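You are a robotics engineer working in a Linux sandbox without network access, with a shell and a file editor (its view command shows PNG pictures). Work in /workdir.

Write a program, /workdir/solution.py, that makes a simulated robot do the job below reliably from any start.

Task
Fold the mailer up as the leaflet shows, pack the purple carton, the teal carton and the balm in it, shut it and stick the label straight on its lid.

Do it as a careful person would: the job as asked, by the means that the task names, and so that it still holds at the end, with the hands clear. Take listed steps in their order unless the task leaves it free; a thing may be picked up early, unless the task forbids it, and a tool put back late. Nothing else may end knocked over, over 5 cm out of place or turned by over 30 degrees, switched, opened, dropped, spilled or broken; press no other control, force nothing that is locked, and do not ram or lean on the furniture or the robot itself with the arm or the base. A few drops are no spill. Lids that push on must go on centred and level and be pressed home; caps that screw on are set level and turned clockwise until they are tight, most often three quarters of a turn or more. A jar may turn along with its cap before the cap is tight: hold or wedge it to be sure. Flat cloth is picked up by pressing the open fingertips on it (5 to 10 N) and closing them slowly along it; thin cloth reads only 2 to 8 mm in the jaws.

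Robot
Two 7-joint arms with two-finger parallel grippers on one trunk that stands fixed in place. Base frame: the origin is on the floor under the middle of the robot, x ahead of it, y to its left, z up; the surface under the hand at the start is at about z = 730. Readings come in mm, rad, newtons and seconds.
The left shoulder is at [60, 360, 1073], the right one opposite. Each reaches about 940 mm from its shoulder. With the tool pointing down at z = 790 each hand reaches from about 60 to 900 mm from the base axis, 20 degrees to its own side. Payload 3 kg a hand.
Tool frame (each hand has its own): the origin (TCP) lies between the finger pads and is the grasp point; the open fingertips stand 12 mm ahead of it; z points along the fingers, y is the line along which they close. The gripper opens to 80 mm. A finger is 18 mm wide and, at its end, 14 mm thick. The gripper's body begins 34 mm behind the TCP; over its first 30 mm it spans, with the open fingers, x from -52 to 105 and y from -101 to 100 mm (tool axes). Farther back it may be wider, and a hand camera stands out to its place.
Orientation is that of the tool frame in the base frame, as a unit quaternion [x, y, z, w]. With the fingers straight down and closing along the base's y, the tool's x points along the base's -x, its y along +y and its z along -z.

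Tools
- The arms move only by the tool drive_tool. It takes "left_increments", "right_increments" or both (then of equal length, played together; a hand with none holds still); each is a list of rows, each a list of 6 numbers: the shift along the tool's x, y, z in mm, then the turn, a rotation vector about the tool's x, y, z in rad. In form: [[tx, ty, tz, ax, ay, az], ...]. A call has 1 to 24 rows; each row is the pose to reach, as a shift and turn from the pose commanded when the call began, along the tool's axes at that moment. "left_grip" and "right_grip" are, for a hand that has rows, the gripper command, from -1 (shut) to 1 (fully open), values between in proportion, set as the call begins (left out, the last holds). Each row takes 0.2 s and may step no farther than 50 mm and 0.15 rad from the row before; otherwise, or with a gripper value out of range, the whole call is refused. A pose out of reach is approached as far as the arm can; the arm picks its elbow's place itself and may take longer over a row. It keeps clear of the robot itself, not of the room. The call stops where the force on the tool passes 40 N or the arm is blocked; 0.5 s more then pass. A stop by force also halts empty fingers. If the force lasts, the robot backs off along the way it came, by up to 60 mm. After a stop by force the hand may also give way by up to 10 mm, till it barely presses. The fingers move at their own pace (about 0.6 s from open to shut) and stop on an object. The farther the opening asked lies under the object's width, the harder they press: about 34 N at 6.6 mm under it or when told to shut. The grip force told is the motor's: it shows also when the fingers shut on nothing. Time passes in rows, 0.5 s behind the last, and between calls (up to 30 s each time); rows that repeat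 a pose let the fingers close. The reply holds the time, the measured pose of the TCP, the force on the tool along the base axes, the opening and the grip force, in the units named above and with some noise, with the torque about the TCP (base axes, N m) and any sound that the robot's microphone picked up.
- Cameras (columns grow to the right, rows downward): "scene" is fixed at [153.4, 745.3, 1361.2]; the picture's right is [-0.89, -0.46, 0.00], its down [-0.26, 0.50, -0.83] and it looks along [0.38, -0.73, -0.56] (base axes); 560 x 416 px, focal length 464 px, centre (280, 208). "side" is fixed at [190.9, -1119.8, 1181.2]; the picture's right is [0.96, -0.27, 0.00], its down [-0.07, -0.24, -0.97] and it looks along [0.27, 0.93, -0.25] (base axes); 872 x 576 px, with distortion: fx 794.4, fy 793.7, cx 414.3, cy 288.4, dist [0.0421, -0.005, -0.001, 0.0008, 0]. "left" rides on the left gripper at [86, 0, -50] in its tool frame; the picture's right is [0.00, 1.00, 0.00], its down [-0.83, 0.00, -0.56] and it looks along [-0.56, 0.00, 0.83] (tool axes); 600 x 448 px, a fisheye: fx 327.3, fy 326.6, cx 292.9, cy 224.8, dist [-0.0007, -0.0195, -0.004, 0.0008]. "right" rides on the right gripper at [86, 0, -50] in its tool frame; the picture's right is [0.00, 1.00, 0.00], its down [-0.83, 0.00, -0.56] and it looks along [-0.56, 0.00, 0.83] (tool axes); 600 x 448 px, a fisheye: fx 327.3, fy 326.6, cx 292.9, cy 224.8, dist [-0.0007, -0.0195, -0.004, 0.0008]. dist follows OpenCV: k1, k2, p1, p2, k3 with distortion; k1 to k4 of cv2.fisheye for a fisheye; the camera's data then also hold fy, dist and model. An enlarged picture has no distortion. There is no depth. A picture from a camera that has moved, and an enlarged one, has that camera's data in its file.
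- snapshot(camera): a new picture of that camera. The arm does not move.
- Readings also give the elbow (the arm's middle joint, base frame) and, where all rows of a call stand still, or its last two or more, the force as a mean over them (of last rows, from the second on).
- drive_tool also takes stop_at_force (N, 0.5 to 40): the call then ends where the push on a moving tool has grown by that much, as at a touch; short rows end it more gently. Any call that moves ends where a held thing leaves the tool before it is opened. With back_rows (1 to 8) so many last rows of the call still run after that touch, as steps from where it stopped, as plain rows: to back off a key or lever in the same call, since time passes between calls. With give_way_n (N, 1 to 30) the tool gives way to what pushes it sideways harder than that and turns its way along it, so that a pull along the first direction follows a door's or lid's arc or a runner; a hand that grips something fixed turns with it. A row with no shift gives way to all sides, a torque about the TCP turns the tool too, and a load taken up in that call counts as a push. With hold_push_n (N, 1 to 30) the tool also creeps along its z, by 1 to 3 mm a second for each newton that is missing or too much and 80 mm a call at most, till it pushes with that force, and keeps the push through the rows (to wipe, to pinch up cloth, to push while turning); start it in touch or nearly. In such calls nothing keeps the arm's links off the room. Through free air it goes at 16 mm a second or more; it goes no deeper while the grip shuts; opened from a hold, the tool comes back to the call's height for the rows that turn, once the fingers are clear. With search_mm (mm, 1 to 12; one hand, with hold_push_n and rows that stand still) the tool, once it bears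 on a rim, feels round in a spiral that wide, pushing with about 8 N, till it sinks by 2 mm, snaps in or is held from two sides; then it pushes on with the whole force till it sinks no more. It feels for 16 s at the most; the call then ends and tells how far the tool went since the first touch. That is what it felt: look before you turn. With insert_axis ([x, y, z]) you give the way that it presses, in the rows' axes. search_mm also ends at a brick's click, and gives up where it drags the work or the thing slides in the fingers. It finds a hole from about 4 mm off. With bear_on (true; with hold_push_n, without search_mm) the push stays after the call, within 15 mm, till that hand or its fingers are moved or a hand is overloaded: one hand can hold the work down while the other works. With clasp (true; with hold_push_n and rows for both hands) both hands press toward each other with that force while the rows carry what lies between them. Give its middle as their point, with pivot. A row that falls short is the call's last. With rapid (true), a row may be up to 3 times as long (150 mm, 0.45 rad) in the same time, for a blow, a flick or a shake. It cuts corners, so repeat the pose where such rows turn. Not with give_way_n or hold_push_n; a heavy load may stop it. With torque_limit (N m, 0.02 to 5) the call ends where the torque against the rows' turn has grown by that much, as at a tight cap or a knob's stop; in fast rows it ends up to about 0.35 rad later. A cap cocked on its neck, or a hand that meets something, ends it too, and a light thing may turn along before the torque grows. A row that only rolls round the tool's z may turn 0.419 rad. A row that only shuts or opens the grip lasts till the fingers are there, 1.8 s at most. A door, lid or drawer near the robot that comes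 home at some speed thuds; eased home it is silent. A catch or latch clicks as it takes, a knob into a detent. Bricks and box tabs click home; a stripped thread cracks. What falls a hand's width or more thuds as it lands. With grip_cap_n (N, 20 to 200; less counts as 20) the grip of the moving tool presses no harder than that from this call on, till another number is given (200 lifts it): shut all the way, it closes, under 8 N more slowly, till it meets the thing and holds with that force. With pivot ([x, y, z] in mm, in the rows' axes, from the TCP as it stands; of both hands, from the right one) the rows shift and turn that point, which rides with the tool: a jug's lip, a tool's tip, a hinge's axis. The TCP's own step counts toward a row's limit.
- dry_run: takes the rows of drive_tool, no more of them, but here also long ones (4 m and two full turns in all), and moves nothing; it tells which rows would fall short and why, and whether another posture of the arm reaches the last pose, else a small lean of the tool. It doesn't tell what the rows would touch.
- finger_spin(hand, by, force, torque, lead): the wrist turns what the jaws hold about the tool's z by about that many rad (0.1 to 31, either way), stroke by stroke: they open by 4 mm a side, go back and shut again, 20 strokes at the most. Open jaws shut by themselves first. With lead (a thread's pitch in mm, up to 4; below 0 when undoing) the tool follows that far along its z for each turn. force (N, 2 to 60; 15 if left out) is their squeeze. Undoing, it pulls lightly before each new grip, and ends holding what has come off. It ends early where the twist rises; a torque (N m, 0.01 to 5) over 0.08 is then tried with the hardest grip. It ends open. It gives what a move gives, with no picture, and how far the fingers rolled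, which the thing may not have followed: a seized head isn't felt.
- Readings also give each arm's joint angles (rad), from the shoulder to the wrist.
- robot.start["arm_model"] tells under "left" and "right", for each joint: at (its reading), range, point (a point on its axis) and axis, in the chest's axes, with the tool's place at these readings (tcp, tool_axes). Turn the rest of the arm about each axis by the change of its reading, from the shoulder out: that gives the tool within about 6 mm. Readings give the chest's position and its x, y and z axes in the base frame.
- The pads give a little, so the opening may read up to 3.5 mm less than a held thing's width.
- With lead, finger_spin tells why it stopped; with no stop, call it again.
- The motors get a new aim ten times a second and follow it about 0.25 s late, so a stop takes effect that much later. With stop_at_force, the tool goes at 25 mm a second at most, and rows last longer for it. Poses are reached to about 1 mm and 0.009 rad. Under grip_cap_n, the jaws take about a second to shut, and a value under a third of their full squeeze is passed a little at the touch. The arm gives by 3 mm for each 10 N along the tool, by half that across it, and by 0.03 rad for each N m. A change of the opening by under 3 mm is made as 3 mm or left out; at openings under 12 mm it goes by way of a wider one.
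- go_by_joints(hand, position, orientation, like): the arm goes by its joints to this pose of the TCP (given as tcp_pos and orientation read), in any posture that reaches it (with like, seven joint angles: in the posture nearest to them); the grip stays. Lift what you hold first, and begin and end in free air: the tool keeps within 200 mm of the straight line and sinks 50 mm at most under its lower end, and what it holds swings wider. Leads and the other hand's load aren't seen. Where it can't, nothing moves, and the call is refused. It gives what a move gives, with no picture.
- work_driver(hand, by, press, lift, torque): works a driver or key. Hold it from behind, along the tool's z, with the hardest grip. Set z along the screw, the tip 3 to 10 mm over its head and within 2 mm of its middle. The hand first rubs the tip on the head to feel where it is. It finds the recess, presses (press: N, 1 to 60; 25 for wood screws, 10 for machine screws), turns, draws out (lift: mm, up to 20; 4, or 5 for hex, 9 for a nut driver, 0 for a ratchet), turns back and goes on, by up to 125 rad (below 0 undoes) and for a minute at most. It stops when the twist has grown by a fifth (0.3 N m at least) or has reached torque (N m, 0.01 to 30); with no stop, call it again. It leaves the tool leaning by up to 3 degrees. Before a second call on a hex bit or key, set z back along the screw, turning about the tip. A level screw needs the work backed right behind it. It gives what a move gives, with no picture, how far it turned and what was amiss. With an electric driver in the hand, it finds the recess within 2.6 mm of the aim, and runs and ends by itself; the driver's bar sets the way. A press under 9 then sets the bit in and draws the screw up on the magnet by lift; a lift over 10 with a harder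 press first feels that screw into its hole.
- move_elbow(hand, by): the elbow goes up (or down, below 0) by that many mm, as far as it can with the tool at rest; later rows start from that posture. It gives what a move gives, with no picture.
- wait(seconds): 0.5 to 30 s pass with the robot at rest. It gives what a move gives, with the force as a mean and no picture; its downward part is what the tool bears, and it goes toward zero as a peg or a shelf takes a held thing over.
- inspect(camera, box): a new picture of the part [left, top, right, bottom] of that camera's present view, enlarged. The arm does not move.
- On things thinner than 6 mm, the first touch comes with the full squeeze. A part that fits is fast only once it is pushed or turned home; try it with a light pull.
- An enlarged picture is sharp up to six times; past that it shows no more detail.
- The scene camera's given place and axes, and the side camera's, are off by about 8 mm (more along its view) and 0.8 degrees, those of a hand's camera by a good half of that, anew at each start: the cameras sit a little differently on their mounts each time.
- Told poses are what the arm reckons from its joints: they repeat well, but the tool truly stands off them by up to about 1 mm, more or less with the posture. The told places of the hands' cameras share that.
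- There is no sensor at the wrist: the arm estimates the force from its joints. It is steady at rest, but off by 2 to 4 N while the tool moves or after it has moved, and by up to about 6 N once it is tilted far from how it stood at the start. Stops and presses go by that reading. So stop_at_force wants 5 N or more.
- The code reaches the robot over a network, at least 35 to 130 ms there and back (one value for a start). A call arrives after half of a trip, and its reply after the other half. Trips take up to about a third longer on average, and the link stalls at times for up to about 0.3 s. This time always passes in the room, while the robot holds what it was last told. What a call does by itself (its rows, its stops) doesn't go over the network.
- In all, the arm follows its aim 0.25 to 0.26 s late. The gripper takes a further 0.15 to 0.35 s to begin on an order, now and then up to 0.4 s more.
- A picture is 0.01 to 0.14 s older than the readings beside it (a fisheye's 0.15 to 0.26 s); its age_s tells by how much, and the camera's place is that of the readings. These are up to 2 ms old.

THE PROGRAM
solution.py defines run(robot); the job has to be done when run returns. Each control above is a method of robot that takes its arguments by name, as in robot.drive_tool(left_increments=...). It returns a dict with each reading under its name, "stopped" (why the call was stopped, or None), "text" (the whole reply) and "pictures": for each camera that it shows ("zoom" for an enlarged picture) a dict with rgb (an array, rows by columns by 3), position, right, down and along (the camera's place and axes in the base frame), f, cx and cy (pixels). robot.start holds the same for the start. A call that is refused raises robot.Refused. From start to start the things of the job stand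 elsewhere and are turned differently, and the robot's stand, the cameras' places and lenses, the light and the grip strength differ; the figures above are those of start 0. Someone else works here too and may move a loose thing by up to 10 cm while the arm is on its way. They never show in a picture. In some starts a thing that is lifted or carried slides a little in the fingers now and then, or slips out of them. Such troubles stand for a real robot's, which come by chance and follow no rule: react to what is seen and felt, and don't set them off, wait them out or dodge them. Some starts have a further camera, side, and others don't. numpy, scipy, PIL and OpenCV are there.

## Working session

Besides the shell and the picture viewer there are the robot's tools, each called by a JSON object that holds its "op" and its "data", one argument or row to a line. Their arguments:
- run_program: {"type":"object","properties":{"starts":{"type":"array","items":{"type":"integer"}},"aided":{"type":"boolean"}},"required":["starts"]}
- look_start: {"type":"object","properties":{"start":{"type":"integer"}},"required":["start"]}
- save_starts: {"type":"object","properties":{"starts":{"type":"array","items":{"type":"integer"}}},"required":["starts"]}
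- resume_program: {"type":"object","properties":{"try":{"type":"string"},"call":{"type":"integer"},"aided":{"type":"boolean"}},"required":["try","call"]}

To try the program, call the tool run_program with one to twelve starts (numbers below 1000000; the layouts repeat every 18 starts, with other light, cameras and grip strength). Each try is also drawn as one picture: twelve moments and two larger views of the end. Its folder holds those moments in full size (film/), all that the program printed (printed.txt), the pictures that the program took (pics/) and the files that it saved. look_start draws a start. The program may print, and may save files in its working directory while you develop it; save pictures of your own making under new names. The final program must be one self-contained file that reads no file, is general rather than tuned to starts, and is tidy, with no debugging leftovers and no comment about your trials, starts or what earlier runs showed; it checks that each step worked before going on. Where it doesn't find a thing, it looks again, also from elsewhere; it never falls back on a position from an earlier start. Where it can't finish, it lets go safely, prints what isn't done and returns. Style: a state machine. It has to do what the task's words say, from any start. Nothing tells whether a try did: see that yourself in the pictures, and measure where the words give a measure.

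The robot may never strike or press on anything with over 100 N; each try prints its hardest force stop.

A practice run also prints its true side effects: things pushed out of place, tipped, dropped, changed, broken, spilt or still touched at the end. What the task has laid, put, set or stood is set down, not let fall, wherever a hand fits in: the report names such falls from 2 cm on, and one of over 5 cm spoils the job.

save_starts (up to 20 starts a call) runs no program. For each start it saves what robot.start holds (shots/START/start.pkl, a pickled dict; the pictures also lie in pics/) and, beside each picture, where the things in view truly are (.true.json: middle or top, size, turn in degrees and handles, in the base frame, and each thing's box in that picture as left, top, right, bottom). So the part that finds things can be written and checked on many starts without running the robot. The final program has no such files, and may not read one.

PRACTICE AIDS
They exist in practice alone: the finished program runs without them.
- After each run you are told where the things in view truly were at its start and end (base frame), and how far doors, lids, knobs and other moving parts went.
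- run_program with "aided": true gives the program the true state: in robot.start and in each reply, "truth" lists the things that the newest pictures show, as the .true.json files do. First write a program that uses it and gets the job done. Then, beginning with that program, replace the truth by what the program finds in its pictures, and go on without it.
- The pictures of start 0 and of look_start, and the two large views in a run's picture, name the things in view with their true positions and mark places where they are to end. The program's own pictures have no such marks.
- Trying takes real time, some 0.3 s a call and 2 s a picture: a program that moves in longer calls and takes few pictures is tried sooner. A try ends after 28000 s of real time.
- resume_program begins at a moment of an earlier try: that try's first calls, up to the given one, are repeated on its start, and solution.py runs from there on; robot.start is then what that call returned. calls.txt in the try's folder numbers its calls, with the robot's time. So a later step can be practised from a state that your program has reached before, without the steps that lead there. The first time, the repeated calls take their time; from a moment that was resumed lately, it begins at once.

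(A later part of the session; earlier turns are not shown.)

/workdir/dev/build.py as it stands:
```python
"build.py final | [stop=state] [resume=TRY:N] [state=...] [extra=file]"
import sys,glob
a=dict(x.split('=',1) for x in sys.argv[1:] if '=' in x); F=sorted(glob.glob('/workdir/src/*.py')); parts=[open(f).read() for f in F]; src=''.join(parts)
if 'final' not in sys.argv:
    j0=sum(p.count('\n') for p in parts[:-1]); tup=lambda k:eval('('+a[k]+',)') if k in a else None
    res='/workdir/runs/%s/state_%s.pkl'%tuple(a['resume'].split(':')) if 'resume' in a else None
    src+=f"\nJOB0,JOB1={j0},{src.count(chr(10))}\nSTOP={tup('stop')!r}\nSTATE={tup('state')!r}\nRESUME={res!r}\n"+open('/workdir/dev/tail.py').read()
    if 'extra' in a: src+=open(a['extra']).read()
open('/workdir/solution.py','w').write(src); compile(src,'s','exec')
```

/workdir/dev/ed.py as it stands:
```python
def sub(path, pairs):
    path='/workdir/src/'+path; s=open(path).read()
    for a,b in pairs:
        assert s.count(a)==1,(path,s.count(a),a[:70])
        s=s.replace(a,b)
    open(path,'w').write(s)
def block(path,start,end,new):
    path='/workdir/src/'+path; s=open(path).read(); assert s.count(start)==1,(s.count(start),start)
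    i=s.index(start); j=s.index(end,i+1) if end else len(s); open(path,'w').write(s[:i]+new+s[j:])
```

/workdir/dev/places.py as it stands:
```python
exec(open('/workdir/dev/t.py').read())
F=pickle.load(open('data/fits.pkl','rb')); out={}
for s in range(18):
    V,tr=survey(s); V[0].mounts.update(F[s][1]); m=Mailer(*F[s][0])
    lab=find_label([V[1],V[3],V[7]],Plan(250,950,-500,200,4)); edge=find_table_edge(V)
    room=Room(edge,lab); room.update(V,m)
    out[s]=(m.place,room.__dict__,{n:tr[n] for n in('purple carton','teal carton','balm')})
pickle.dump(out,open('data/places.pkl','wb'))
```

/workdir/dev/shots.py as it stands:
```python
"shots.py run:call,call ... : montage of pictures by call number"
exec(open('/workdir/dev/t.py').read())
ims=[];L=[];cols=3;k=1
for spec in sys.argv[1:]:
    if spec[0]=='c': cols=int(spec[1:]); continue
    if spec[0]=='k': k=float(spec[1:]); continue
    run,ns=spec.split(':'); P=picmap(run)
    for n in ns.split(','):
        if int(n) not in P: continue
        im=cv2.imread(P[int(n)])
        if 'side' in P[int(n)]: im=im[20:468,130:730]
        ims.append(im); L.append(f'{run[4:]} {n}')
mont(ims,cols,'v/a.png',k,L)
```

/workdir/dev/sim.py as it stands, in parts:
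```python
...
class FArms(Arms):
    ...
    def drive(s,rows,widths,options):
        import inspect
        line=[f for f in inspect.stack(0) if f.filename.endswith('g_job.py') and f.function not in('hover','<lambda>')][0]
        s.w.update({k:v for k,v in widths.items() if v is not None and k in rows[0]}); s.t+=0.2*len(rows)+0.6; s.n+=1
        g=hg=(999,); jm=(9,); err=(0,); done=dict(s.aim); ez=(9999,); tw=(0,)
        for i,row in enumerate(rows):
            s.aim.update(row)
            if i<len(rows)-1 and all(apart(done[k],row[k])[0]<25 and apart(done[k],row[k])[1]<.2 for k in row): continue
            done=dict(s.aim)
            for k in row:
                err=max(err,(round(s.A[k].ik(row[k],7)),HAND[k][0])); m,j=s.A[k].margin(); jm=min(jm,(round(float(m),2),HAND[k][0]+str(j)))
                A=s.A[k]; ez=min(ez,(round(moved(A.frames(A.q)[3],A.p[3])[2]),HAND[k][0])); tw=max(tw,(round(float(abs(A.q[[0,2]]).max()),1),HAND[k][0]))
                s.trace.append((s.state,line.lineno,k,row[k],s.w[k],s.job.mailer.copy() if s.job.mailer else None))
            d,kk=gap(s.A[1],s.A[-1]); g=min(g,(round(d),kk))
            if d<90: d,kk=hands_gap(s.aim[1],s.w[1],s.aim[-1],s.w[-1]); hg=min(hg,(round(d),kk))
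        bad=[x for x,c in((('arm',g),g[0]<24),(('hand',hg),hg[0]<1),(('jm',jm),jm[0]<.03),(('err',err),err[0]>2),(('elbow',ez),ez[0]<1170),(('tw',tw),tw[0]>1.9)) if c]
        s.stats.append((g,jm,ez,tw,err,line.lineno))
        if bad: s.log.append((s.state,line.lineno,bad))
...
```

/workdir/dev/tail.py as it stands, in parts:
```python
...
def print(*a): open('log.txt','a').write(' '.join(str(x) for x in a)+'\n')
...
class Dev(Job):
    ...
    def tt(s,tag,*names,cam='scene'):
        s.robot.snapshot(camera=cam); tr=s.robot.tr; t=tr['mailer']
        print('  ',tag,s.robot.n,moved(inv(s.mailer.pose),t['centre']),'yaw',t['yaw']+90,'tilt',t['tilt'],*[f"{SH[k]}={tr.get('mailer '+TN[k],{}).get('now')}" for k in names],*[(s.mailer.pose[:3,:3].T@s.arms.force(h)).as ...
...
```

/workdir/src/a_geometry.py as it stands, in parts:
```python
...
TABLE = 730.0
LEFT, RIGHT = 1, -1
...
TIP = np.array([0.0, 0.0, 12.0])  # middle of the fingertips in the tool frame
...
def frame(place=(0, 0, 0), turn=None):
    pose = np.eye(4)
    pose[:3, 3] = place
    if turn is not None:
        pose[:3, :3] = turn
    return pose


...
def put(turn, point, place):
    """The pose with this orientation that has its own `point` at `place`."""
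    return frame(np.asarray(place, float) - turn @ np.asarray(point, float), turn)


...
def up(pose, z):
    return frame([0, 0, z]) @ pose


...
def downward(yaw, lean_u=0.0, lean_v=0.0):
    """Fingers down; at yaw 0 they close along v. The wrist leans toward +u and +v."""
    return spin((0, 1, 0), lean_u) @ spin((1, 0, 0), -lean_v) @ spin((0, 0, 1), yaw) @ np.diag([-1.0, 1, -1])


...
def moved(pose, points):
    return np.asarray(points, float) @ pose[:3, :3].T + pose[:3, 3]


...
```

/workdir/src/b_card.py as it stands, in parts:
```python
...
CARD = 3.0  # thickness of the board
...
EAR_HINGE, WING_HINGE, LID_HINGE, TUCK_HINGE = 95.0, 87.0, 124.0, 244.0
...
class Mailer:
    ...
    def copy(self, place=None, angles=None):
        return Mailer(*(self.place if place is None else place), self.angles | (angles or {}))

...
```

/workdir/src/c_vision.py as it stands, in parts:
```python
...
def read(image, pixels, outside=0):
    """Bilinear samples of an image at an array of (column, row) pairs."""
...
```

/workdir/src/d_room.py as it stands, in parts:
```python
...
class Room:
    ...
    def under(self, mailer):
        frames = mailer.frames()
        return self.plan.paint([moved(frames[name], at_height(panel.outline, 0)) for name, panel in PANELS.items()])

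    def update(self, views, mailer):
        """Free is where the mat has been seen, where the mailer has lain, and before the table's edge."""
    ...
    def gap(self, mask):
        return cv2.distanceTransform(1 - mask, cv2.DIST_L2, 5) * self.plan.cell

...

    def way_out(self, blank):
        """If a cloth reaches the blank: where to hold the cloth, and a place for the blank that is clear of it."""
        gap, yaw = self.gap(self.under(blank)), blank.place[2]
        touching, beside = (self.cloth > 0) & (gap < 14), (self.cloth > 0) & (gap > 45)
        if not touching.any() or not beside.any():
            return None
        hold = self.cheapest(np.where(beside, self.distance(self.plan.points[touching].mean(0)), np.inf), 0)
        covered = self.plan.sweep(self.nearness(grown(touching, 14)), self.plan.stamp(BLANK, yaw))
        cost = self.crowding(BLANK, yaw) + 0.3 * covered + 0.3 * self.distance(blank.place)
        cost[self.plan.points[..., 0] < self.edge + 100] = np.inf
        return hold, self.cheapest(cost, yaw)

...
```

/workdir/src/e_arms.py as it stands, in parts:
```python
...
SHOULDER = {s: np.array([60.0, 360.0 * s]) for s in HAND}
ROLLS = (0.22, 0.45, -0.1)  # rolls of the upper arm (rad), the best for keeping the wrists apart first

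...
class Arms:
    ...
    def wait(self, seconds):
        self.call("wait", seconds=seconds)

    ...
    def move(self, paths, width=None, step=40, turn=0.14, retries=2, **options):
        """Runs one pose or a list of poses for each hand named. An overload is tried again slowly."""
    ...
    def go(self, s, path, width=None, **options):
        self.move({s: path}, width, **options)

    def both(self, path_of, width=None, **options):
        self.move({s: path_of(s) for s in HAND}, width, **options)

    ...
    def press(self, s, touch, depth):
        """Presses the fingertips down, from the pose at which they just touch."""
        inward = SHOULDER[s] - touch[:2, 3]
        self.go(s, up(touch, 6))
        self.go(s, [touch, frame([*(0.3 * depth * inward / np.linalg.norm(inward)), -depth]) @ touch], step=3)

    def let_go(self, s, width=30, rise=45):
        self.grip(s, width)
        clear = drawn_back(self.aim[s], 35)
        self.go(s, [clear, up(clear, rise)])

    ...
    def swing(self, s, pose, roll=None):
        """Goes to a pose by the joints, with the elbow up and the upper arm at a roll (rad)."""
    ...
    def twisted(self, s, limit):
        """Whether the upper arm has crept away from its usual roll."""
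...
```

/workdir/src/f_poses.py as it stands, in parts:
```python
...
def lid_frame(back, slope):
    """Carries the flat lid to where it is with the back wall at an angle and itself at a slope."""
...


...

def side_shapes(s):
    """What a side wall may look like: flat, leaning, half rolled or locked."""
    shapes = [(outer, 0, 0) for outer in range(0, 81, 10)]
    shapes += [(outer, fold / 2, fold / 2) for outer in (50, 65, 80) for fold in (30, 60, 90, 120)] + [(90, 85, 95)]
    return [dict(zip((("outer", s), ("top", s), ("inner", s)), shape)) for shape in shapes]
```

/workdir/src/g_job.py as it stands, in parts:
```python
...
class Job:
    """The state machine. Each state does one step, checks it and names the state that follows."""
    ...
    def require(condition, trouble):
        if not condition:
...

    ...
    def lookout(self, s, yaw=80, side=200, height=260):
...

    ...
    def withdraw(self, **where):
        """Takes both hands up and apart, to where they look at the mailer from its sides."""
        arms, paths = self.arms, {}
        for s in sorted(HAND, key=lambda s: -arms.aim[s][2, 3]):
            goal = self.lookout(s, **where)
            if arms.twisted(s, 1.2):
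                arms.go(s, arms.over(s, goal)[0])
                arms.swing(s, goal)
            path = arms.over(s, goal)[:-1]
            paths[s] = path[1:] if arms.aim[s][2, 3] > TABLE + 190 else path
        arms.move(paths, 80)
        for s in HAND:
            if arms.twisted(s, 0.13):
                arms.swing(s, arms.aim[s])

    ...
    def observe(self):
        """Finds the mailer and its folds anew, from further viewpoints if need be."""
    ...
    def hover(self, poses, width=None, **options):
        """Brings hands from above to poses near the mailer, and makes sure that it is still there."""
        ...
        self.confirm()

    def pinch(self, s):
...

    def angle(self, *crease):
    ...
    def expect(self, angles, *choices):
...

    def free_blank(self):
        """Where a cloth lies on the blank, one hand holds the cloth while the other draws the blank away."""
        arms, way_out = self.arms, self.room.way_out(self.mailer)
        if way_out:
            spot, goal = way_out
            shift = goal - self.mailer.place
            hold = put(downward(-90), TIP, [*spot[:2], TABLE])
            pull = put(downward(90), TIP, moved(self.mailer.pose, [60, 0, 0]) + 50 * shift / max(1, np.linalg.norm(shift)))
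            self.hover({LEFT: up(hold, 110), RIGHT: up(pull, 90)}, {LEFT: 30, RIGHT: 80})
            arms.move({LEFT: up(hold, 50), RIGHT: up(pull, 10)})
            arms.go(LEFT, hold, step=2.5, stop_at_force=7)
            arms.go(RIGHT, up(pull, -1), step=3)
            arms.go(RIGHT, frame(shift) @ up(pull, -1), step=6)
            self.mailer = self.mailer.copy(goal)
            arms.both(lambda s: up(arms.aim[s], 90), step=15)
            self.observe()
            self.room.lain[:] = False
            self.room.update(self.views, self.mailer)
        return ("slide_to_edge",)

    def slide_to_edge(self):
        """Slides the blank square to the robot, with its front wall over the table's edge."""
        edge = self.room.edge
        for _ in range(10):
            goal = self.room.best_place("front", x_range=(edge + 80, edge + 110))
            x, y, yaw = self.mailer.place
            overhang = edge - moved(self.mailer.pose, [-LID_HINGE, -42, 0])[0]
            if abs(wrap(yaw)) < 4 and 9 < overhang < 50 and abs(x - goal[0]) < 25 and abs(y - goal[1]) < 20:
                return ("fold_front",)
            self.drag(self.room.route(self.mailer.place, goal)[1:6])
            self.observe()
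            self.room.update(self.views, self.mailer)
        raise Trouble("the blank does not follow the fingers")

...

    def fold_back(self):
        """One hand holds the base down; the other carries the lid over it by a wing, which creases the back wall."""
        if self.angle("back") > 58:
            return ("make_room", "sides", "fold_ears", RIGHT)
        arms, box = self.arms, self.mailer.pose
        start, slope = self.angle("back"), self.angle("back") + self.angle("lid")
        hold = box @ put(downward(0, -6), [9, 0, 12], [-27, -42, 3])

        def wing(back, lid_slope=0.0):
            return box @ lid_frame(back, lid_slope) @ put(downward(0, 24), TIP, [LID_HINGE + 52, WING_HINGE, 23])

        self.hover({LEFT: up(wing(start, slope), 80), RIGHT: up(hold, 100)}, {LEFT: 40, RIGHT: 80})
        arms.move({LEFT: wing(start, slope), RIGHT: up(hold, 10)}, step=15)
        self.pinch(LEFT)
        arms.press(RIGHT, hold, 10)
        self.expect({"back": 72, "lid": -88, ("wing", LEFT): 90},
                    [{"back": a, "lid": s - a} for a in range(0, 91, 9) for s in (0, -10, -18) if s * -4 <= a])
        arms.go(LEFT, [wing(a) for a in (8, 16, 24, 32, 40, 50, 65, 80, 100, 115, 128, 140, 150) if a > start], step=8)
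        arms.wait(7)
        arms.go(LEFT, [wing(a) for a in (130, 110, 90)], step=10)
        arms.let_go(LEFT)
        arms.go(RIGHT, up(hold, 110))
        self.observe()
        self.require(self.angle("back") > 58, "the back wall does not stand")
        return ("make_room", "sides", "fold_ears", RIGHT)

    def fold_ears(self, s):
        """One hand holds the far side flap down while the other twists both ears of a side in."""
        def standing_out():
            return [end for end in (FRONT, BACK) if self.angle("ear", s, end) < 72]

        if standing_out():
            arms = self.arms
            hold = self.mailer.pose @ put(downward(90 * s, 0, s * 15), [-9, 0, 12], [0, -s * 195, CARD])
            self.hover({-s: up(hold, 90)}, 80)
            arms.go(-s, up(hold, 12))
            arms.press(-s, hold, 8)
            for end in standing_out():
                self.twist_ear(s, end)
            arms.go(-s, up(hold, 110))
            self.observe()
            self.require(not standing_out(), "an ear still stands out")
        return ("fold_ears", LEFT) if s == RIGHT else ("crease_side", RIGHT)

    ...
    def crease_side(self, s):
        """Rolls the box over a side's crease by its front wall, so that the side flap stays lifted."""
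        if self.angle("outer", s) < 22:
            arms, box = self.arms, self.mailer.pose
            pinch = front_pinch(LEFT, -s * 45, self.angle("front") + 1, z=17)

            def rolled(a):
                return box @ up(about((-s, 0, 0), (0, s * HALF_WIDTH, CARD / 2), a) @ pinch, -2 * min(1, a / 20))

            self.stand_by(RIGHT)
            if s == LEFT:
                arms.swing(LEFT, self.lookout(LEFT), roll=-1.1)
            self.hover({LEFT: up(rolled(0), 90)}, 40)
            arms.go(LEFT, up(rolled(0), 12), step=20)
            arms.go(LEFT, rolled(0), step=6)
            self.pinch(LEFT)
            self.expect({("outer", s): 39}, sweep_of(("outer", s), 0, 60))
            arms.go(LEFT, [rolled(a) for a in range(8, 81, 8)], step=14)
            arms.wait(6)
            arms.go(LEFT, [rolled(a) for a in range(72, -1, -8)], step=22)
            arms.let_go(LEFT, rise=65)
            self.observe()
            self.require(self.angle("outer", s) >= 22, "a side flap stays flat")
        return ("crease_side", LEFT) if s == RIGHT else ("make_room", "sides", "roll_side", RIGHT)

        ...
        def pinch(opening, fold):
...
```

```bash
cd /workdir && d=$(ls -d runs/081*); cat $d/log.txt; head -4 $d/moves.txt
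```

```text
[108 158s/243] exp
   8 121 [0.2 0.1 2.0] yaw 0.0 tilt 0 B=6.4 L=-5.5 lw=90.0 [-1  0 -4] [ 0 -1 20] 20.1
   16 123 [0.2 0.1 3.0] yaw 0.0 tilt 2 B=8.1 L=-6.2 lw=89.9 [-2  0 -4] [-1 -2 22] 21.0
   24 125 [0.2 0.1 5.0] yaw 0.0 tilt 3 B=9.8 L=-6.3 lw=90.0 [-1  0 -4] [-1 -2 23] 20.7
   32 127 [0.2 0.1 6.0] yaw 0.0 tilt 4 B=11.7 L=-6.5 lw=89.9 [ 0  1 -5] [-2 -3 23] 21.0
   40 129 [-0.8 0.1 7.0] yaw 1.0 tilt 5 B=14.2 L=-9.9 lw=90.2 [ 4  2 -6] [-3 -4 25] 21.1
   50 131 [-0.8 1.1 7.0] yaw 1.0 tilt 5 B=21.0 L=-14.1 lw=90.4 [ 8  4 -4] [-3 -4 24] 21.0
   60 133 [-1.8 1.1 4.0] yaw 1.0 tilt 3 B=30.2 L=-17.1 lw=90.4 [ 8  5 -4] [-3 -3 22] 20.3
   70 135 [-1.8 1.1 2.0] yaw 1.0 tilt 0 B=42.7 L=-24.8 lw=90.4 [ 9  3 -2] [-3 -2 20] 21.6
   towel [] []
END [137 184s/294]
109 160 withdraw 97  L[39 200 260] F[-1 -1 0] w79.7 R[39 -200 261] F[2 -2 -1] w79.9
110 161 withdraw 100  L[40 199 260] F[0 0 1] w79.7 q[-0.21, -0.19, 0.06, 2.48, 0.01, 0.86, -1.56]
111 164 withdraw 100  R[41 -200 261] F[1 -2 -2] w79.9 q[0.67, 0.2, 0.05, 1.99, -0.02, 0.95, -0.67]
112 168  0  L[176 86 103] F[-1 0 1] w39.8 R[-18 -42 104] F[0 -1 0] w79.9
```

```bash
cd /workdir && cat > /tmp/e.py <<'EOF'
def exp(self):
    arms=self.arms
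    for r in(-1.1,-.5,.22,.5,.9,0): arms.swing(LEFT,self.lookout(LEFT),r); print(r,arms.last['left_joint angles'])
    for hu,path,back in((25,(24,50,70),(45,20)),(-27,(50,80,115,150),(130,110,90))):
        box = self.mailer.pose; start, slope = self.angle("back"), self.angle("back") + self.angle("lid")
        hold = box @ put(downward(0, -6), [9, 0, 12], [hu, -42, 3])
        def wing(back, lid_slope=0.0):
            return box @ lid_frame(back, lid_slope) @ put(downward(0, 24), TIP, [LID_HINGE + 52, WING_HINGE, 18])
        self.hover({LEFT: up(wing(start,slope), 80), RIGHT: up(hold, 100)}, {LEFT: 40, RIGHT: 80})
        arms.move({LEFT: wing(start,slope), RIGHT: up(hold, 10)}, step=15)
        self.tt('down')
        self.pinch(LEFT)
        arms.press(RIGHT, hold, 9)
        for a in path:
            arms.go(LEFT, [wing(b) for b in np.linspace(start,a,5)], step=5); self.tt(a,'back','lid',('wing',1)); start=a
        arms.wait(2 if hu>0 else 7)
        for a in back: arms.go(LEFT, wing(a), step=10)
        self.tt(a,'back','lid')
        self.expect({"back": 72, "lid": -88, ("wing", LEFT): 90},[{"back": a, "lid": s - a} for a in range(0, 91, 9) for s in (0, -10, -18) if s * -4 <= a])
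        arms.let_go(LEFT); arms.go(RIGHT, up(hold, 110)); self.observe(); self.tt('end','back','lid')
Dev.exp=exp
EOF
python dev/build.py resume=080_start10:108 state="'exp'" extra=/tmp/e.py
```

```text
(no output)
```

{"op": "resume_program", "data": {
  "try": "080_start10",
  "call": 108,
  "aided": true
}}

```text
start 10: the program ran to its end; ended at 250 s after 69 calls; force stops 0; side effects: none; picture: runs/082_start10/film.png
truly, at the start (base frame, mm): mailer middle [491.0, 289.0, 732.0], turned -101.0 degrees; purple carton middle [719.0, -14.0, 749.0], turned -94.0 degrees; mailer inside top [495.0, 289.0, 733.0], turned -101.0 degrees; teal carton middle [662.0, -8.0, 749.0], turned -96.0 degrees; balm middle [606.0, -2.0, 747.0], turned -99.0 degrees; label middle [366.0, -79.0, 805.0], turned -95.0 degrees; mailer front wall middle [400.0, 307.0, 732.0], turned to 0.0 degrees (shut 90.0, open 0.0); mailer left front ear middle [425.0, 427.0, 732.0], turned to -0.0 degrees (shut 90.0, open 0.0); mailer left outer wall middle [516.0, 417.0, 732.0], turned to -0.0 degrees (shut 90.0, open 0.0); mailer back wall middle [583.0, 272.0, 732.0], turned to -0.0 degrees (shut 90.0, open 0.0); mailer left wall top middle [523.0, 451.0, 732.0], turned to 0.7 degrees (shut 90.0, open 0.0); mailer right front ear middle [378.0, 187.0, 732.0], turned to -0.0 degrees (shut 90.0, open 0.0); mailer right outer wall middle [466.0, 162.0, 732.0], turned to 0.1 degrees (shut 90.0, open 0.0); mailer left back ear middle [605.0, 392.0, 732.0], turned to -0.0 degrees (shut 90.0, open 0.0); mailer left inner wall middle [530.0, 485.0, 732.0], turned to 0.6 degrees (shut 90.0, open 0.0); mailer right wall top middle [460.0, 128.0, 732.0], turned to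 -0.0 degrees (shut 90.0, open 0.0)
truly, at the end (base frame, mm): mailer middle [468.0, 229.0, 732.0], turned -90.0 degrees; purple carton middle [719.0, -14.0, 749.0], turned -94.0 degrees; mailer inside top [472.0, 229.0, 733.0], turned -90.0 degrees; teal carton middle [662.0, -8.0, 749.0], turned -96.0 degrees; balm middle [606.0, -2.0, 747.0], turned -99.0 degrees; label middle [366.0, -79.0, 805.0], turned -95.0 degrees; mailer right back ear middle [540.0, 107.0, 760.0], turned to -1.0 degrees (shut 90.0, open 0.0); mailer left back ear middle [540.0, 352.0, 760.0], turned to -1.0 degrees (shut 90.0, open 0.0); mailer left lid wing middle [615.0, 316.0, 794.0], turned to 90.2 degrees (shut 90.0, open 0.0); mailer right lid wing middle [615.0, 145.0, 794.0], turned to 95.6 degrees (shut 90.0, open 0.0); mailer left inner wall middle [468.0, 428.0, 732.0], turned to 0.5 degrees (shut 90.0, open 0.0); mailer right inner wall middle [468.0, 30.0, 732.0], turned to -0.0 degrees (shut 90.0, open 0.0); mailer right wall top middle [468.0, 64.0, 732.0], turned to 0.1 degrees (shut 90.0, open 0.0); mailer left wall top middle [468.0, 394.0, 732.0], turned to 0.4 degrees (shut 90.0, open 0.0); mailer right front ear middle [399.0, 107.0, 761.0], turned to -7.7 degrees (shut 90.0, open 0.0); mailer left front ear middle [399.0, 351.0, 761.0], turned to -7.7 degrees (shut 90.0, open 0.0)
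truly, parts that move: mailer front wall turns from 90 (shut) to 0 (open) degrees: 0 at the start, 0 to 90.6 on the way, 81.2 at the end; mailer left front ear turns from 90 (shut) to 0 (open) degrees: -0 at the start, -7.7 to -0 on the way, -7.7 at the end; mailer left outer wall turns from 90 (shut) to 0 (open) degrees: -0 at the start, -0 to 0.2 on the way, -0 at the end; mailer back wall turns from 90 (shut) to 0 (open) degrees: -0 at the start, -0 to 138 on the way, 71.6 at the end; mailer left wall top turns from 90 (shut) to 0 (open) degrees: 0.7 at the start, 0.4 to 0.7 on the way, 0.4 at the end; mailer right front ear turns from 90 (shut) to 0 (open) degrees: -0 at the start, -7.7 to -0 on the way, -7.7 at the end; mailer right outer wall turns from 90 (shut) to 0 (open) degrees: 0.1 at the start, 0 to 0.7 on the way, 0 at the end; mailer left back ear turns from 90 (shut) to 0 (open) degrees: -0 at the start, -6.5 to 0.1 on the way, -1 at the end
```

```bash
cd /workdir && d=$(ls -d runs/082*); cat $d/log.txt
```

```text
[108 158s/1] exp
-1.1 [0.55, -0.246, -0.696, 2.471, -0.199, 0.871, -1.4]
-0.5 [0.188, -0.201, -0.337, 2.475, -0.093, 0.857, -1.48]
0.22 [-0.213, -0.192, 0.063, 2.478, 0.012, 0.853, -1.559]
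0.5 [-0.592, -0.208, 0.436, 2.475, 0.113, 0.86, -1.635]
0.9 [-0.873, -0.25, 0.716, 2.471, 0.209, 0.873, -1.709]
0 [-0.15, -0.192, -0.003, 2.48, 0.002, 0.852, -1.553]
   down 120 [0.2 -0.9 2.0] yaw 0.0 tilt 0 [0 0 1] [2 0 0] 0.0
   24 125 [0.2 1.1 5.0] yaw 0.0 tilt 3 B=11.5 L=-12.7 lw=90.4 [ 6  2 -5] [-6 -2 23] 20.7
   50 127 [-0.8 2.1 4.0] yaw 1.0 tilt 3 B=27.8 L=-22.0 lw=90.6 [10  3 -2] [-6 -1 22] 21.2
   70 129 [-5.8 1.0 3.0] yaw 1.0 tilt 2 B=39.3 L=-28.9 lw=91.4 [11  5 -1] [-5 -2 21] 21.3
   20 133 [1.2 0.1 1.0] yaw 0.0 tilt 0 B=9.8 L=-5.0 [-5  0  1] [-2  0 18] 20.8
   see 142 [468.7 229.4 -0.4] s0.95 d0.3 err[-0.3 1.4 -0.4] TILT4 B=9 L=-12
   end 143 [0.3 -1.4 5.0] yaw 0.0 tilt 4 B=9.8 L=-5.0 [ 0 -1  0] [ 1 -1  0] 0.1
   down 149 [0.3 -1.4 6.0] yaw 0.0 tilt 4 [0 0 0] [ 0 -1  0] 0.1
   50 154 [-0.8 0.6 3.0] yaw 0.0 tilt 1 B=42.1 L=-41.5 lw=90.5 [ 6  3 -3] [-2 -3 17] 21.1
   80 156 [-0.8 0.6 1.0] yaw 0.0 tilt 0 B=74.9 L=-73.6 lw=90.5 [ 6  2 -1] [-2 -3 17] 21.0
   115 158 [-0.8 0.6 1.0] yaw 0.0 tilt 0 B=110.0 L=-109.5 lw=90.4 [4 0 6] [-2 -2 16] 20.5
   150 160 [-0.8 0.6 1.0] yaw 0.0 tilt 0 B=138.0 L=-140.0 lw=90.3 [ 5  0 17] [-2 -2 16] 21.2
   90 165 [0.2 0.6 1.0] yaw 0.0 tilt 0 B=89.4 L=-91.2 [ 0  0 -3] [-2 -3 17] 20.4
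   see 174 [467.8 230.2 -0.0] s0.95 d0.4 err[-0.2 1.2 -0.0] B=72 L=-90
   end 175 [0.2 -1.2 2.0] yaw 0.0 tilt 0 B=89.4 L=-91.2 [0 0 0] [ 0  0 -1] 0.1
   towel [] []
END [177 250s/168]
```

```bash
cd /workdir && python - <<'EOF'
exec(open('dev/ed.py').read())
block('g_job.py','    def fold_back(','    def fold_ears(','''    def fold_back(self):
        """Breaks the creases of the back wall first, takes a new grip and then overbends them."""
        if self.angle("back") < 6:
            self.carry_lid(25, (8, 16, 24, 32, 40, 50, 60, 70), 2, (45, 20))
        if self.angle("back") < 58:
            self.carry_lid(-27, (16, 24, 32, 40, 50, 65, 80, 100, 115, 128, 140, 150), 7, (130, 110, 90))
        self.require(self.angle("back") >= 58, "the back wall does not stand")
        return ("make_room", "sides", "fold_ears", RIGHT)

    def carry_lid(self, hold_at, forth, seconds, back):
        """One hand holds the base down; the other carries the level lid over it by a wing, and back."""
        arms, box = self.arms, self.mailer.pose
        start, slope = self.angle("back"), self.angle("back") + self.angle("lid")
        hold = box @ put(downward(0, -6), [9, 0, 12], [hold_at, -42, CARD])

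        def wing(wall, lid_slope=0.0):
            return box @ lid_frame(wall, lid_slope) @ put(downward(0, 24), TIP, [LID_HINGE + 52, WING_HINGE, 19])

        self.hover({LEFT: up(wing(start, slope), 80), RIGHT: up(hold, 100)}, {LEFT: 40, RIGHT: 80})
        arms.move({LEFT: wing(start, slope), RIGHT: up(hold, 10)}, step=15)
        self.pinch(LEFT)
        arms.press(RIGHT, hold, 9)
        self.expect({"back": 0.8 * back[-1], "lid": -back[-1], ("wing", LEFT): 90}, back_shapes())
        arms.go(LEFT, [wing(a) for a in forth if a > start], step=5)
        arms.wait(seconds)
        arms.go(LEFT, [wing(a) for a in back], step=10)
        arms.let_go(LEFT)
        arms.go(RIGHT, up(hold, 110))
        self.observe()

''')
sub('f_poses.py',[('''def side_shapes(s):''','''def back_shapes():
    """What the back wall and the lid may look like: the lid is level or droops."""
    return [{"back": a, "lid": -droop - a} for a in range(0, 91, 9) for droop in (0, 10, 18) if 4 * droop <= a]


def side_shapes(s):''')])
sub('g_job.py',[('arms.twisted(s, 0.13)','arms.twisted(s, 0.22)'),('roll=-1.1','roll=-1.3')])
sub('e_arms.py',[('(0.22, 0.45, -0.1)','(0.25, 0.6, -0.3)')])
EOF
python dev/shots.py 080_start4:19,11,20 080_start11:19,11,20 c3
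```

```text
(no output)
```

View /workdir/v/a.png

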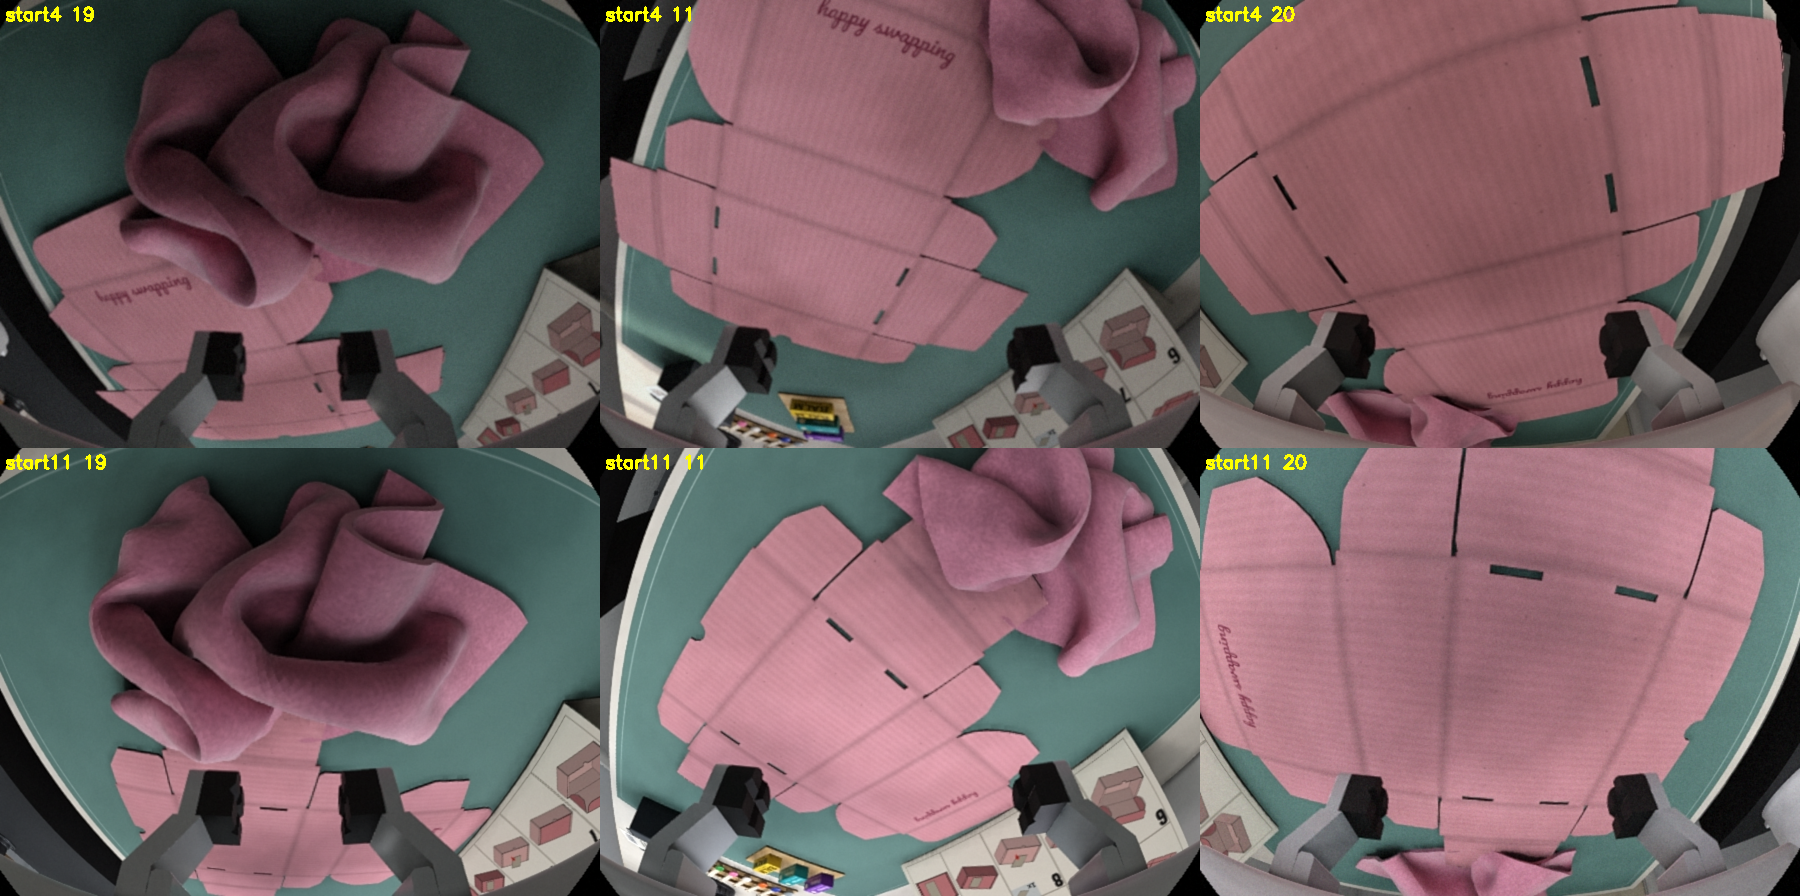

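```bash
cd /workdir && python - <<'EOF'
exec(open('dev/ed.py').read())
block('d_room.py','    def way_out(','        covered =','''    def way_out(self, blank):
        """If a cloth reaches the blank: where it does, and a place for the blank that is clear of it."""
        touching, yaw = (self.cloth > 0) & (self.gap(self.under(blank)) < 14), blank.place[2]
        if not touching.any():
            return None
''')
sub('d_room.py',[('return hold, self.cheapest','return self.plan.points[touching].mean(0), self.cheapest')])
block('g_job.py','    def free_blank(','    def slide_to_edge(','''    def free_blank(self):
        """Where a cloth lies on the blank, one hand bars its way while the other draws the blank from under it."""
        arms, way_out = self.arms, self.room.way_out(self.mailer)
        if way_out:
            contact, goal = way_out
            shift = goal - self.mailer.place
            way = shift / max(1, np.linalg.norm(shift))
            yaw = np.clip(math.degrees(math.atan2(way[0], -way[1])), -40, 40)
            bar = put(downward(yaw - 90), TIP, [*contact, TABLE + CARD])
            start, end = (frame(inward * way) @ bar for inward in (115, 40))
            pull = put(downward(yaw + 90), TIP, moved(self.mailer.pose, [25, 0, CARD]) + 90 * way)
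            self.hover({LEFT: up(start, 100), RIGHT: up(pull, 90)}, {LEFT: 36, RIGHT: 80})
            arms.move({LEFT: up(start, 12), RIGHT: up(pull, 12)})
            arms.move({LEFT: up(start, 1), RIGHT: up(pull, -9)}, step=3)
            arms.go(LEFT, up(end, 1), step=8)
            arms.move({LEFT: end, RIGHT: frame(shift) @ up(pull, -9)}, step=6)
            self.mailer = self.mailer.copy(goal)
            arms.both(lambda s: up(arms.aim[s], 90), step=15)
            self.observe()
            self.room.lain[:] = False
            self.room.update(self.views, self.mailer)
        return ("slide_to_edge",)

''')
EOF
cat > /tmp/e.py <<'EOF'
_fb=Job.free_blank
def towel(s):
    s.robot.snapshot(camera='scene'); print('   towel',s.robot.n,s.robot.tr.get('pink towel',{}).get('centre'))
def fb(s):
    towel(s); print('   way',s.mailer.place,s.room.way_out(s.mailer)); r=_fb(s); towel(s); print('   way',s.room.way_out(s.mailer)); return r
Dev.free_blank=fb
EOF
python dev/build.py stop="'fold_front'" extra=/tmp/e.py; python dev/places.py; python dev/sim.py 1 3 4 5 9 10 11 14 | grep -v "elbow([0-9]*,r)$"
```

```text
== 1 [(355, 90), (455, 65), (475, 60), (475, 60), (455, 115)] t=676 calls=295
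   fold_ears 1 392 jm(0.0,l7) err(19,l)
   fold_ears 1 160 jm(0.0,l7)
   crease_side -1 417 elbow(1168,l)
   crease_side 1 412 jm(0.0,l1) err(9,l) tw(2.9,l)
   crease_side 1 413 jm(0.0,l1) err(24,l) tw(2.9,l)
   crease_side 1 414 jm(0.0,l1) err(11,l) tw(2.9,l)
   crease_side 1 160 jm(0.0,l1) tw(2.9,l)
   crease_side 1 417 jm(0.0,l6) err(32,l) elbow(1121,l) tw(2.7,l)
   crease_side 1 419 jm(0.0,l1) err(37,l) tw(2.9,l)
   crease_side 1 420 jm(0.0,l1) err(8,l) tw(2.9,l)
   crease_side 1 93 tw(2.5,l)
== 3 [(450, 115), (470, 45), (475, 80), (475, 80), (460, 115)] t=676 calls=295
   fold_ears 1 392 jm(0.0,l7) err(19,l)
   fold_ears 1 160 jm(0.0,l7)
   crease_side 1 412 tw(2.8,l)
   crease_side 1 413 jm(0.0,l1) err(20,l) tw(2.9,l)
   crease_side 1 414 jm(0.0,l1) err(8,l) tw(2.9,l)
   crease_side 1 160 jm(0.0,l1) tw(2.9,l)
   crease_side 1 417 jm(0.0,l6) err(51,l) elbow(1127,l) tw(2.7,l)
   crease_side 1 419 jm(0.0,l1) err(425,l) tw(2.9,l)
   crease_side 1 420 jm(0.0,l1) err(457,l) tw(2.9,l)
   crease_side 1 93 jm(0.0,l1) err(439,l) tw(2.9,l)
== 4 [(355, 185), (460, 170), (480, 200), (480, 200), (460, 140)] t=707 calls=310
   free_blank 207 arm(23,(5,6))
   free_blank 208 arm(22,(5,6))
   fold_ears 1 392 jm(0.01,l7)
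   fold_ears 1 160 jm(0.01,l7)
   crease_side 1 412 tw(2.5,l)
   crease_side 1 413 jm(0.0,l1) tw(2.9,l)
   crease_side 1 414 jm(0.0,l1) tw(2.9,l)
   crease_side 1 160 jm(0.0,l1) tw(2.9,l)
   crease_side 1 417 elbow(1005,l) tw(2.7,l)
   crease_side 1 419 elbow(1073,l) tw(2.8,l)
   crease_side 1 420 tw(2.8,l)
   crease_tuck 595 jm(0.0,l6)
== 5 [(355, 130), (455, 95), (470, 100), (470, 100), (460, 115)] t=675 calls=295
   free_blank 206 arm(22,(5,6))
   free_blank 207 arm(16,(5,6))
   free_blank 208 arm(16,(5,6))
   fold_ears 1 392 jm(0.0,l7) err(22,l)
   fold_ears 1 160 jm(0.0,l7) err(3,l)
   crease_side 1 412 tw(2.7,l)
   crease_side 1 413 jm(0.0,l1) err(15,l) tw(2.9,l)
   crease_side 1 414 jm(0.0,l1) err(6,l) tw(2.9,l)
   crease_side 1 160 jm(0.0,l1) tw(2.9,l)
   crease_side 1 417 jm(0.0,l6) err(66,l) elbow(1132,l) tw(2.7,l)
   crease_side 1 419 jm(0.0,l1) err(397,l) tw(2.9,l)
   crease_side 1 420 jm(0.0,l1) err(435,l) tw(2.9,l)
   crease_side 1 93 jm(0.0,l1) err(406,l) tw(2.9,l)
== 9 [(355, 200), (465, 190), (475, 205), (475, 205), (460, 140)] t=687 calls=301
   free_blank 206 arm(21,(5,6))
   free_blank 207 arm(1,(5,6))
   free_blank 208 arm(0,(5,6))
   free_blank 209 arm(22,(5,6))
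   crease_side 1 412 tw(2.3,l)
   crease_side 1 413 jm(0.01,l1) tw(2.9,l)
   crease_side 1 414 jm(0.0,l1) tw(2.9,l)
   crease_side 1 160 jm(0.0,l1) tw(2.9,l)
   crease_side 1 417 elbow(1008,l) tw(2.7,l)
   crease_side 1 419 elbow(1075,l) tw(2.8,l)
   crease_side 1 420 tw(2.8,l)
   crease_tuck 595 jm(0.0,l6)
== 10 [(405, 235), (470, 225), (480, 250), (480, 250), (460, 180)] t=678 calls=295
   free_blank 207 arm(17,(5,6))
   free_blank 208 arm(17,(5,6))
   crease_tuck 595 jm(0.0,l6) err(20,l)
== 11 [(355, 135), (450, 130), (475, 145), (475, 145), (455, 115)] t=676 calls=295
   free_blank 207 arm(23,(5,6))
   free_blank 208 arm(21,(5,6))
   fold_ears 1 392 jm(0.0,l7) err(8,l)
   fold_ears 1 160 jm(0.0,l7)
   crease_side 1 412 tw(2.6,l)
   crease_side 1 413 jm(0.0,l1) err(7,l) tw(2.9,l)
   crease_side 1 414 jm(0.0,l1) err(4,l) tw(2.9,l)
   crease_side 1 160 jm(0.0,l1) tw(2.9,l)
   crease_side 1 417 jm(0.01,l2) elbow(983,l) tw(2.7,l)
   crease_side 1 419 elbow(1061,l) tw(2.8,l)
   crease_side 1 420 tw(2.8,l)
   crease_side 1 93 tw(2.1,l)
== 14 [(355, 255), (465, 235), (480, 260), (480, 260), (460, 170)] t=696 calls=302
   free_blank 206 arm(9,(5,6))
   free_blank 207 arm(1,(5,6))
   crease_tuck 595 jm(0.0,l6) err(17,l)
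   lay_label 97 jm(0.0,l6) err(222,l) tw(2.3,l)
```

{"op": "run_program", "data": {
  "starts": [4,11],
  "aided": true
}}

```text
start 4: the program ran to its end; ended at 132 s after 105 calls; force stops 1, the hardest at 40 N; side effects: mani towel was pushed out of place; picture: runs/083_start4/film.png
truly, at the start (base frame, mm): mailer middle [452.0, 220.0, 732.0], turned 18.0 degrees; purple carton middle [682.0, -126.0, 749.0], turned -138.0 degrees; mailer inside top [450.0, 223.0, 733.0], turned 18.0 degrees; teal carton middle [646.0, -82.0, 749.0], turned -140.0 degrees; balm middle [610.0, -39.0, 747.0], turned -143.0 degrees; label middle [395.0, -142.0, 805.0], turned -112.0 degrees; label feeder middle [430.0, -157.0, 767.0], turned -112.0 degrees; swatch stick middle [524.0, -318.0, 748.0], turned 89.0 degrees; swatch stick middle [558.0, -318.0, 748.0], turned 90.0 degrees; swatch stick middle [592.0, -318.0, 748.0], turned 91.0 degrees; mailer back wall middle [423.0, 308.0, 732.0], turned to 0.7 degrees (shut 90.0, open 0.0); goods board middle [646.0, -82.0, 733.0], turned -140.0 degrees; swatch stick middle [629.0, -318.0, 748.0], turned 89.0 degrees; mailer right outer wall middle [575.0, 259.0, 732.0], turned to -0.3 degrees (shut 90.0, open 0.0); mailer front wall middle [480.0, 131.0, 732.0], turned to -0.0 degrees (shut 90.0, open 0.0); stick rest middle [610.0, -320.0, 737.0], turned -90.0 degrees
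truly, at the end (base frame, mm): mailer middle [356.0, 181.0, 731.0], turned -87.0 degrees; purple carton middle [682.0, -126.0, 749.0], turned -138.0 degrees; mailer inside top [360.0, 182.0, 733.0], turned -87.0 degrees; teal carton middle [646.0, -82.0, 749.0], turned -140.0 degrees; balm middle [610.0, -39.0, 747.0], turned -143.0 degrees; label middle [395.0, -142.0, 805.0], turned -112.0 degrees; label feeder middle [430.0, -157.0, 767.0], turned -112.0 degrees; mailer left back ear middle [442.0, 308.0, 732.0], turned to 0.0 degrees (shut 90.0, open 0.0); mailer right back ear middle [453.0, 63.0, 732.0], turned to 0.1 degrees (shut 90.0, open 0.0); mailer right inner wall middle [364.0, -17.0, 732.0], turned to -0.0 degrees (shut 90.0, open 0.0); mailer right wall top middle [363.0, 17.0, 732.0], turned to 0.1 degrees (shut 90.0, open 0.0); mailer left inner wall middle [347.0, 380.0, 732.0], turned to -0.0 degrees (shut 90.0, open 0.0); mailer left wall top middle [348.0, 346.0, 732.0], turned to 0.1 degrees (shut 90.0, open 0.0); mailer right outer wall middle [361.0, 52.0, 732.0], turned to 0.0 degrees (shut 90.0, open 0.0); mailer left lid wing middle [536.0, 300.0, 733.0], turned to -0.4 degrees (shut 90.0, open 0.0); mailer left outer wall middle [350.0, 311.0, 732.0], turned to 0.0 degrees (shut 90.0, open 0.0)
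truly, parts that move: mailer back wall turns from 90 (shut) to 0 (open) degrees: 0.7 at the start, -0 to 0.7 on the way, 0 at the end; mailer right outer wall turns from 90 (shut) to 0 (open) degrees: -0.3 at the start, -0.3 to 0 on the way, 0 at the end; mailer front wall turns from 90 (shut) to 0 (open) degrees: -0 at the start, -0.2 to -0 on the way, 0 at the end; mailer left back ear turns from 90 (shut) to 0 (open) degrees: 0 at the start, 0 to 0.4 on the way, 0 at the end; mailer lid turns from 90 (shut) to 0 (open) degrees: 1.2 at the start, 0.6 to 2 on the way, 1.4 at the end; mailer left outer wall turns from 90 (shut) to 0 (open) degrees: 0.2 at the start, 0 to 0.6 on the way, 0 at the end; mailer left lid wing turns from 90 (shut) to 0 (open) degrees: -0 at the start, -0.4 to -0 on the way, -0.4 at the end; mailer left wall top turns from 90 (shut) to 0 (open) degrees: -0 at the start, -0 to 0.1 on the way, 0.1 at the end

start 11: the program ran to its end; ended at 207 s after 174 calls; force stops 13, the hardest at 75 N; side effects: mani towel was pushed out of place; picture: runs/083_start11/film.png
truly, at the start (base frame, mm): mailer middle [455.0, 212.0, 732.0], turned -98.0 degrees; purple carton middle [692.0, -166.0, 749.0], turned -89.0 degrees; mailer inside top [459.0, 212.0, 733.0], turned -98.0 degrees; teal carton middle [635.0, -164.0, 749.0], turned -91.0 degrees; balm middle [579.0, -163.0, 747.0], turned -94.0 degrees; label middle [354.0, -224.0, 805.0], turned -71.0 degrees; label feeder middle [389.0, -211.0, 767.0], turned -71.0 degrees; swatch stick middle [524.0, -368.0, 748.0], turned 89.0 degrees; swatch stick middle [558.0, -368.0, 748.0], turned 90.0 degrees; swatch stick middle [592.0, -368.0, 748.0], turned 91.0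 degrees; goods board middle [635.0, -164.0, 733.0], turned -91.0 degrees; swatch stick middle [629.0, -368.0, 748.0], turned 89.0 degrees; stick rest middle [610.0, -370.0, 737.0], turned -90.0 degrees; swatch stick middle [663.0, -368.0, 748.0], turned 90.0 degrees; mailer back wall middle [547.0, 200.0, 732.0], turned to -0.2 degrees (shut 90.0, open 0.0); swatch stick middle [697.0, -368.0, 748.0], turned 91.0 degrees
truly, at the end (base frame, mm): mailer middle [360.0, 137.0, 732.0], turned -91.0 degrees; purple carton middle [692.0, -166.0, 749.0], turned -89.0 degrees; mailer inside top [364.0, 137.0, 733.0], turned -91.0 degrees; teal carton middle [635.0, -164.0, 749.0], turned -91.0 degrees; balm middle [579.0, -163.0, 747.0], turned -94.0 degrees; label middle [354.0, -224.0, 805.0], turned -71.0 degrees; pink towel middle [453.0, 438.0, 745.0], its own corners [[510.0, 586.0, 737.0], [402.0, 452.0, 732.0], [279.0, 363.0, 733.0], [631.0, 364.0, 733.0]], 48% lying open; mailer left inner wall middle [363.0, 336.0, 737.0], turned to 2.4 degrees (shut 90.0, open 0.0); label feeder middle [389.0, -211.0, 767.0], turned -71.0 degrees; mailer left back ear middle [454.0, 258.0, 732.0], turned to 0.2 degrees (shut 90.0, open 0.0); mailer right back ear middle [451.0, 13.0, 732.0], turned to 0.0 degrees (shut 90.0, open 0.0); mailer left wall top middle [363.0, 302.0, 733.0], turned to 2.5 degrees (shut 90.0, open 0.0); mailer right inner wall middle [358.0, -62.0, 732.0], turned to 0.1 degrees (shut 90.0, open 0.0); mailer right wall top middle [358.0, -28.0, 732.0], turned to 0.1 degrees (shut 90.0, open 0.0); mailer left outer wall middle [362.0, 267.0, 732.0], turned to 1.3 degrees (shut 90.0, open 0.0); mailer right outer wall middle [359.0, 7.0, 732.0], turned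 to 0.0 degrees (shut 90.0, open 0.0)
truly, parts that move: mailer back wall turns from 90 (shut) to 0 (open) degrees: -0.2 at the start, -0.2 to -0 on the way, -0 at the end; mailer front wall turns from 90 (shut) to 0 (open) degrees: 0 at the start, 0 to 1 on the way, 0.3 at the end; mailer left front ear turns from 90 (shut) to 0 (open) degrees: -0 at the start, -0 to 0.6 on the way, 0.1 at the end; mailer left outer wall turns from 90 (shut) to 0 (open) degrees: 1.4 at the start, -0 to 2.3 on the way, 1.3 at the end; mailer right inner wall turns from 90 (shut) to 0 (open) degrees: 0.1 at the start, 0 to 0.1 on the way, 0.1 at the end; mailer left wall top turns from 90 (shut) to 0 (open) degrees: 1.5 at the start, 0.8 to 4.1 on the way, 2.5 at the end; mailer left inner wall turns from 90 (shut) to 0 (open) degrees: 1.3 at the start, 0.8 to 4.4 on the way, 2.4 at the end; mailer right wall top turns from 90 (shut) to 0 (open) degrees: 0.1 at the start, -0.1 to 0.4 on the way, 0.1 at the end
```

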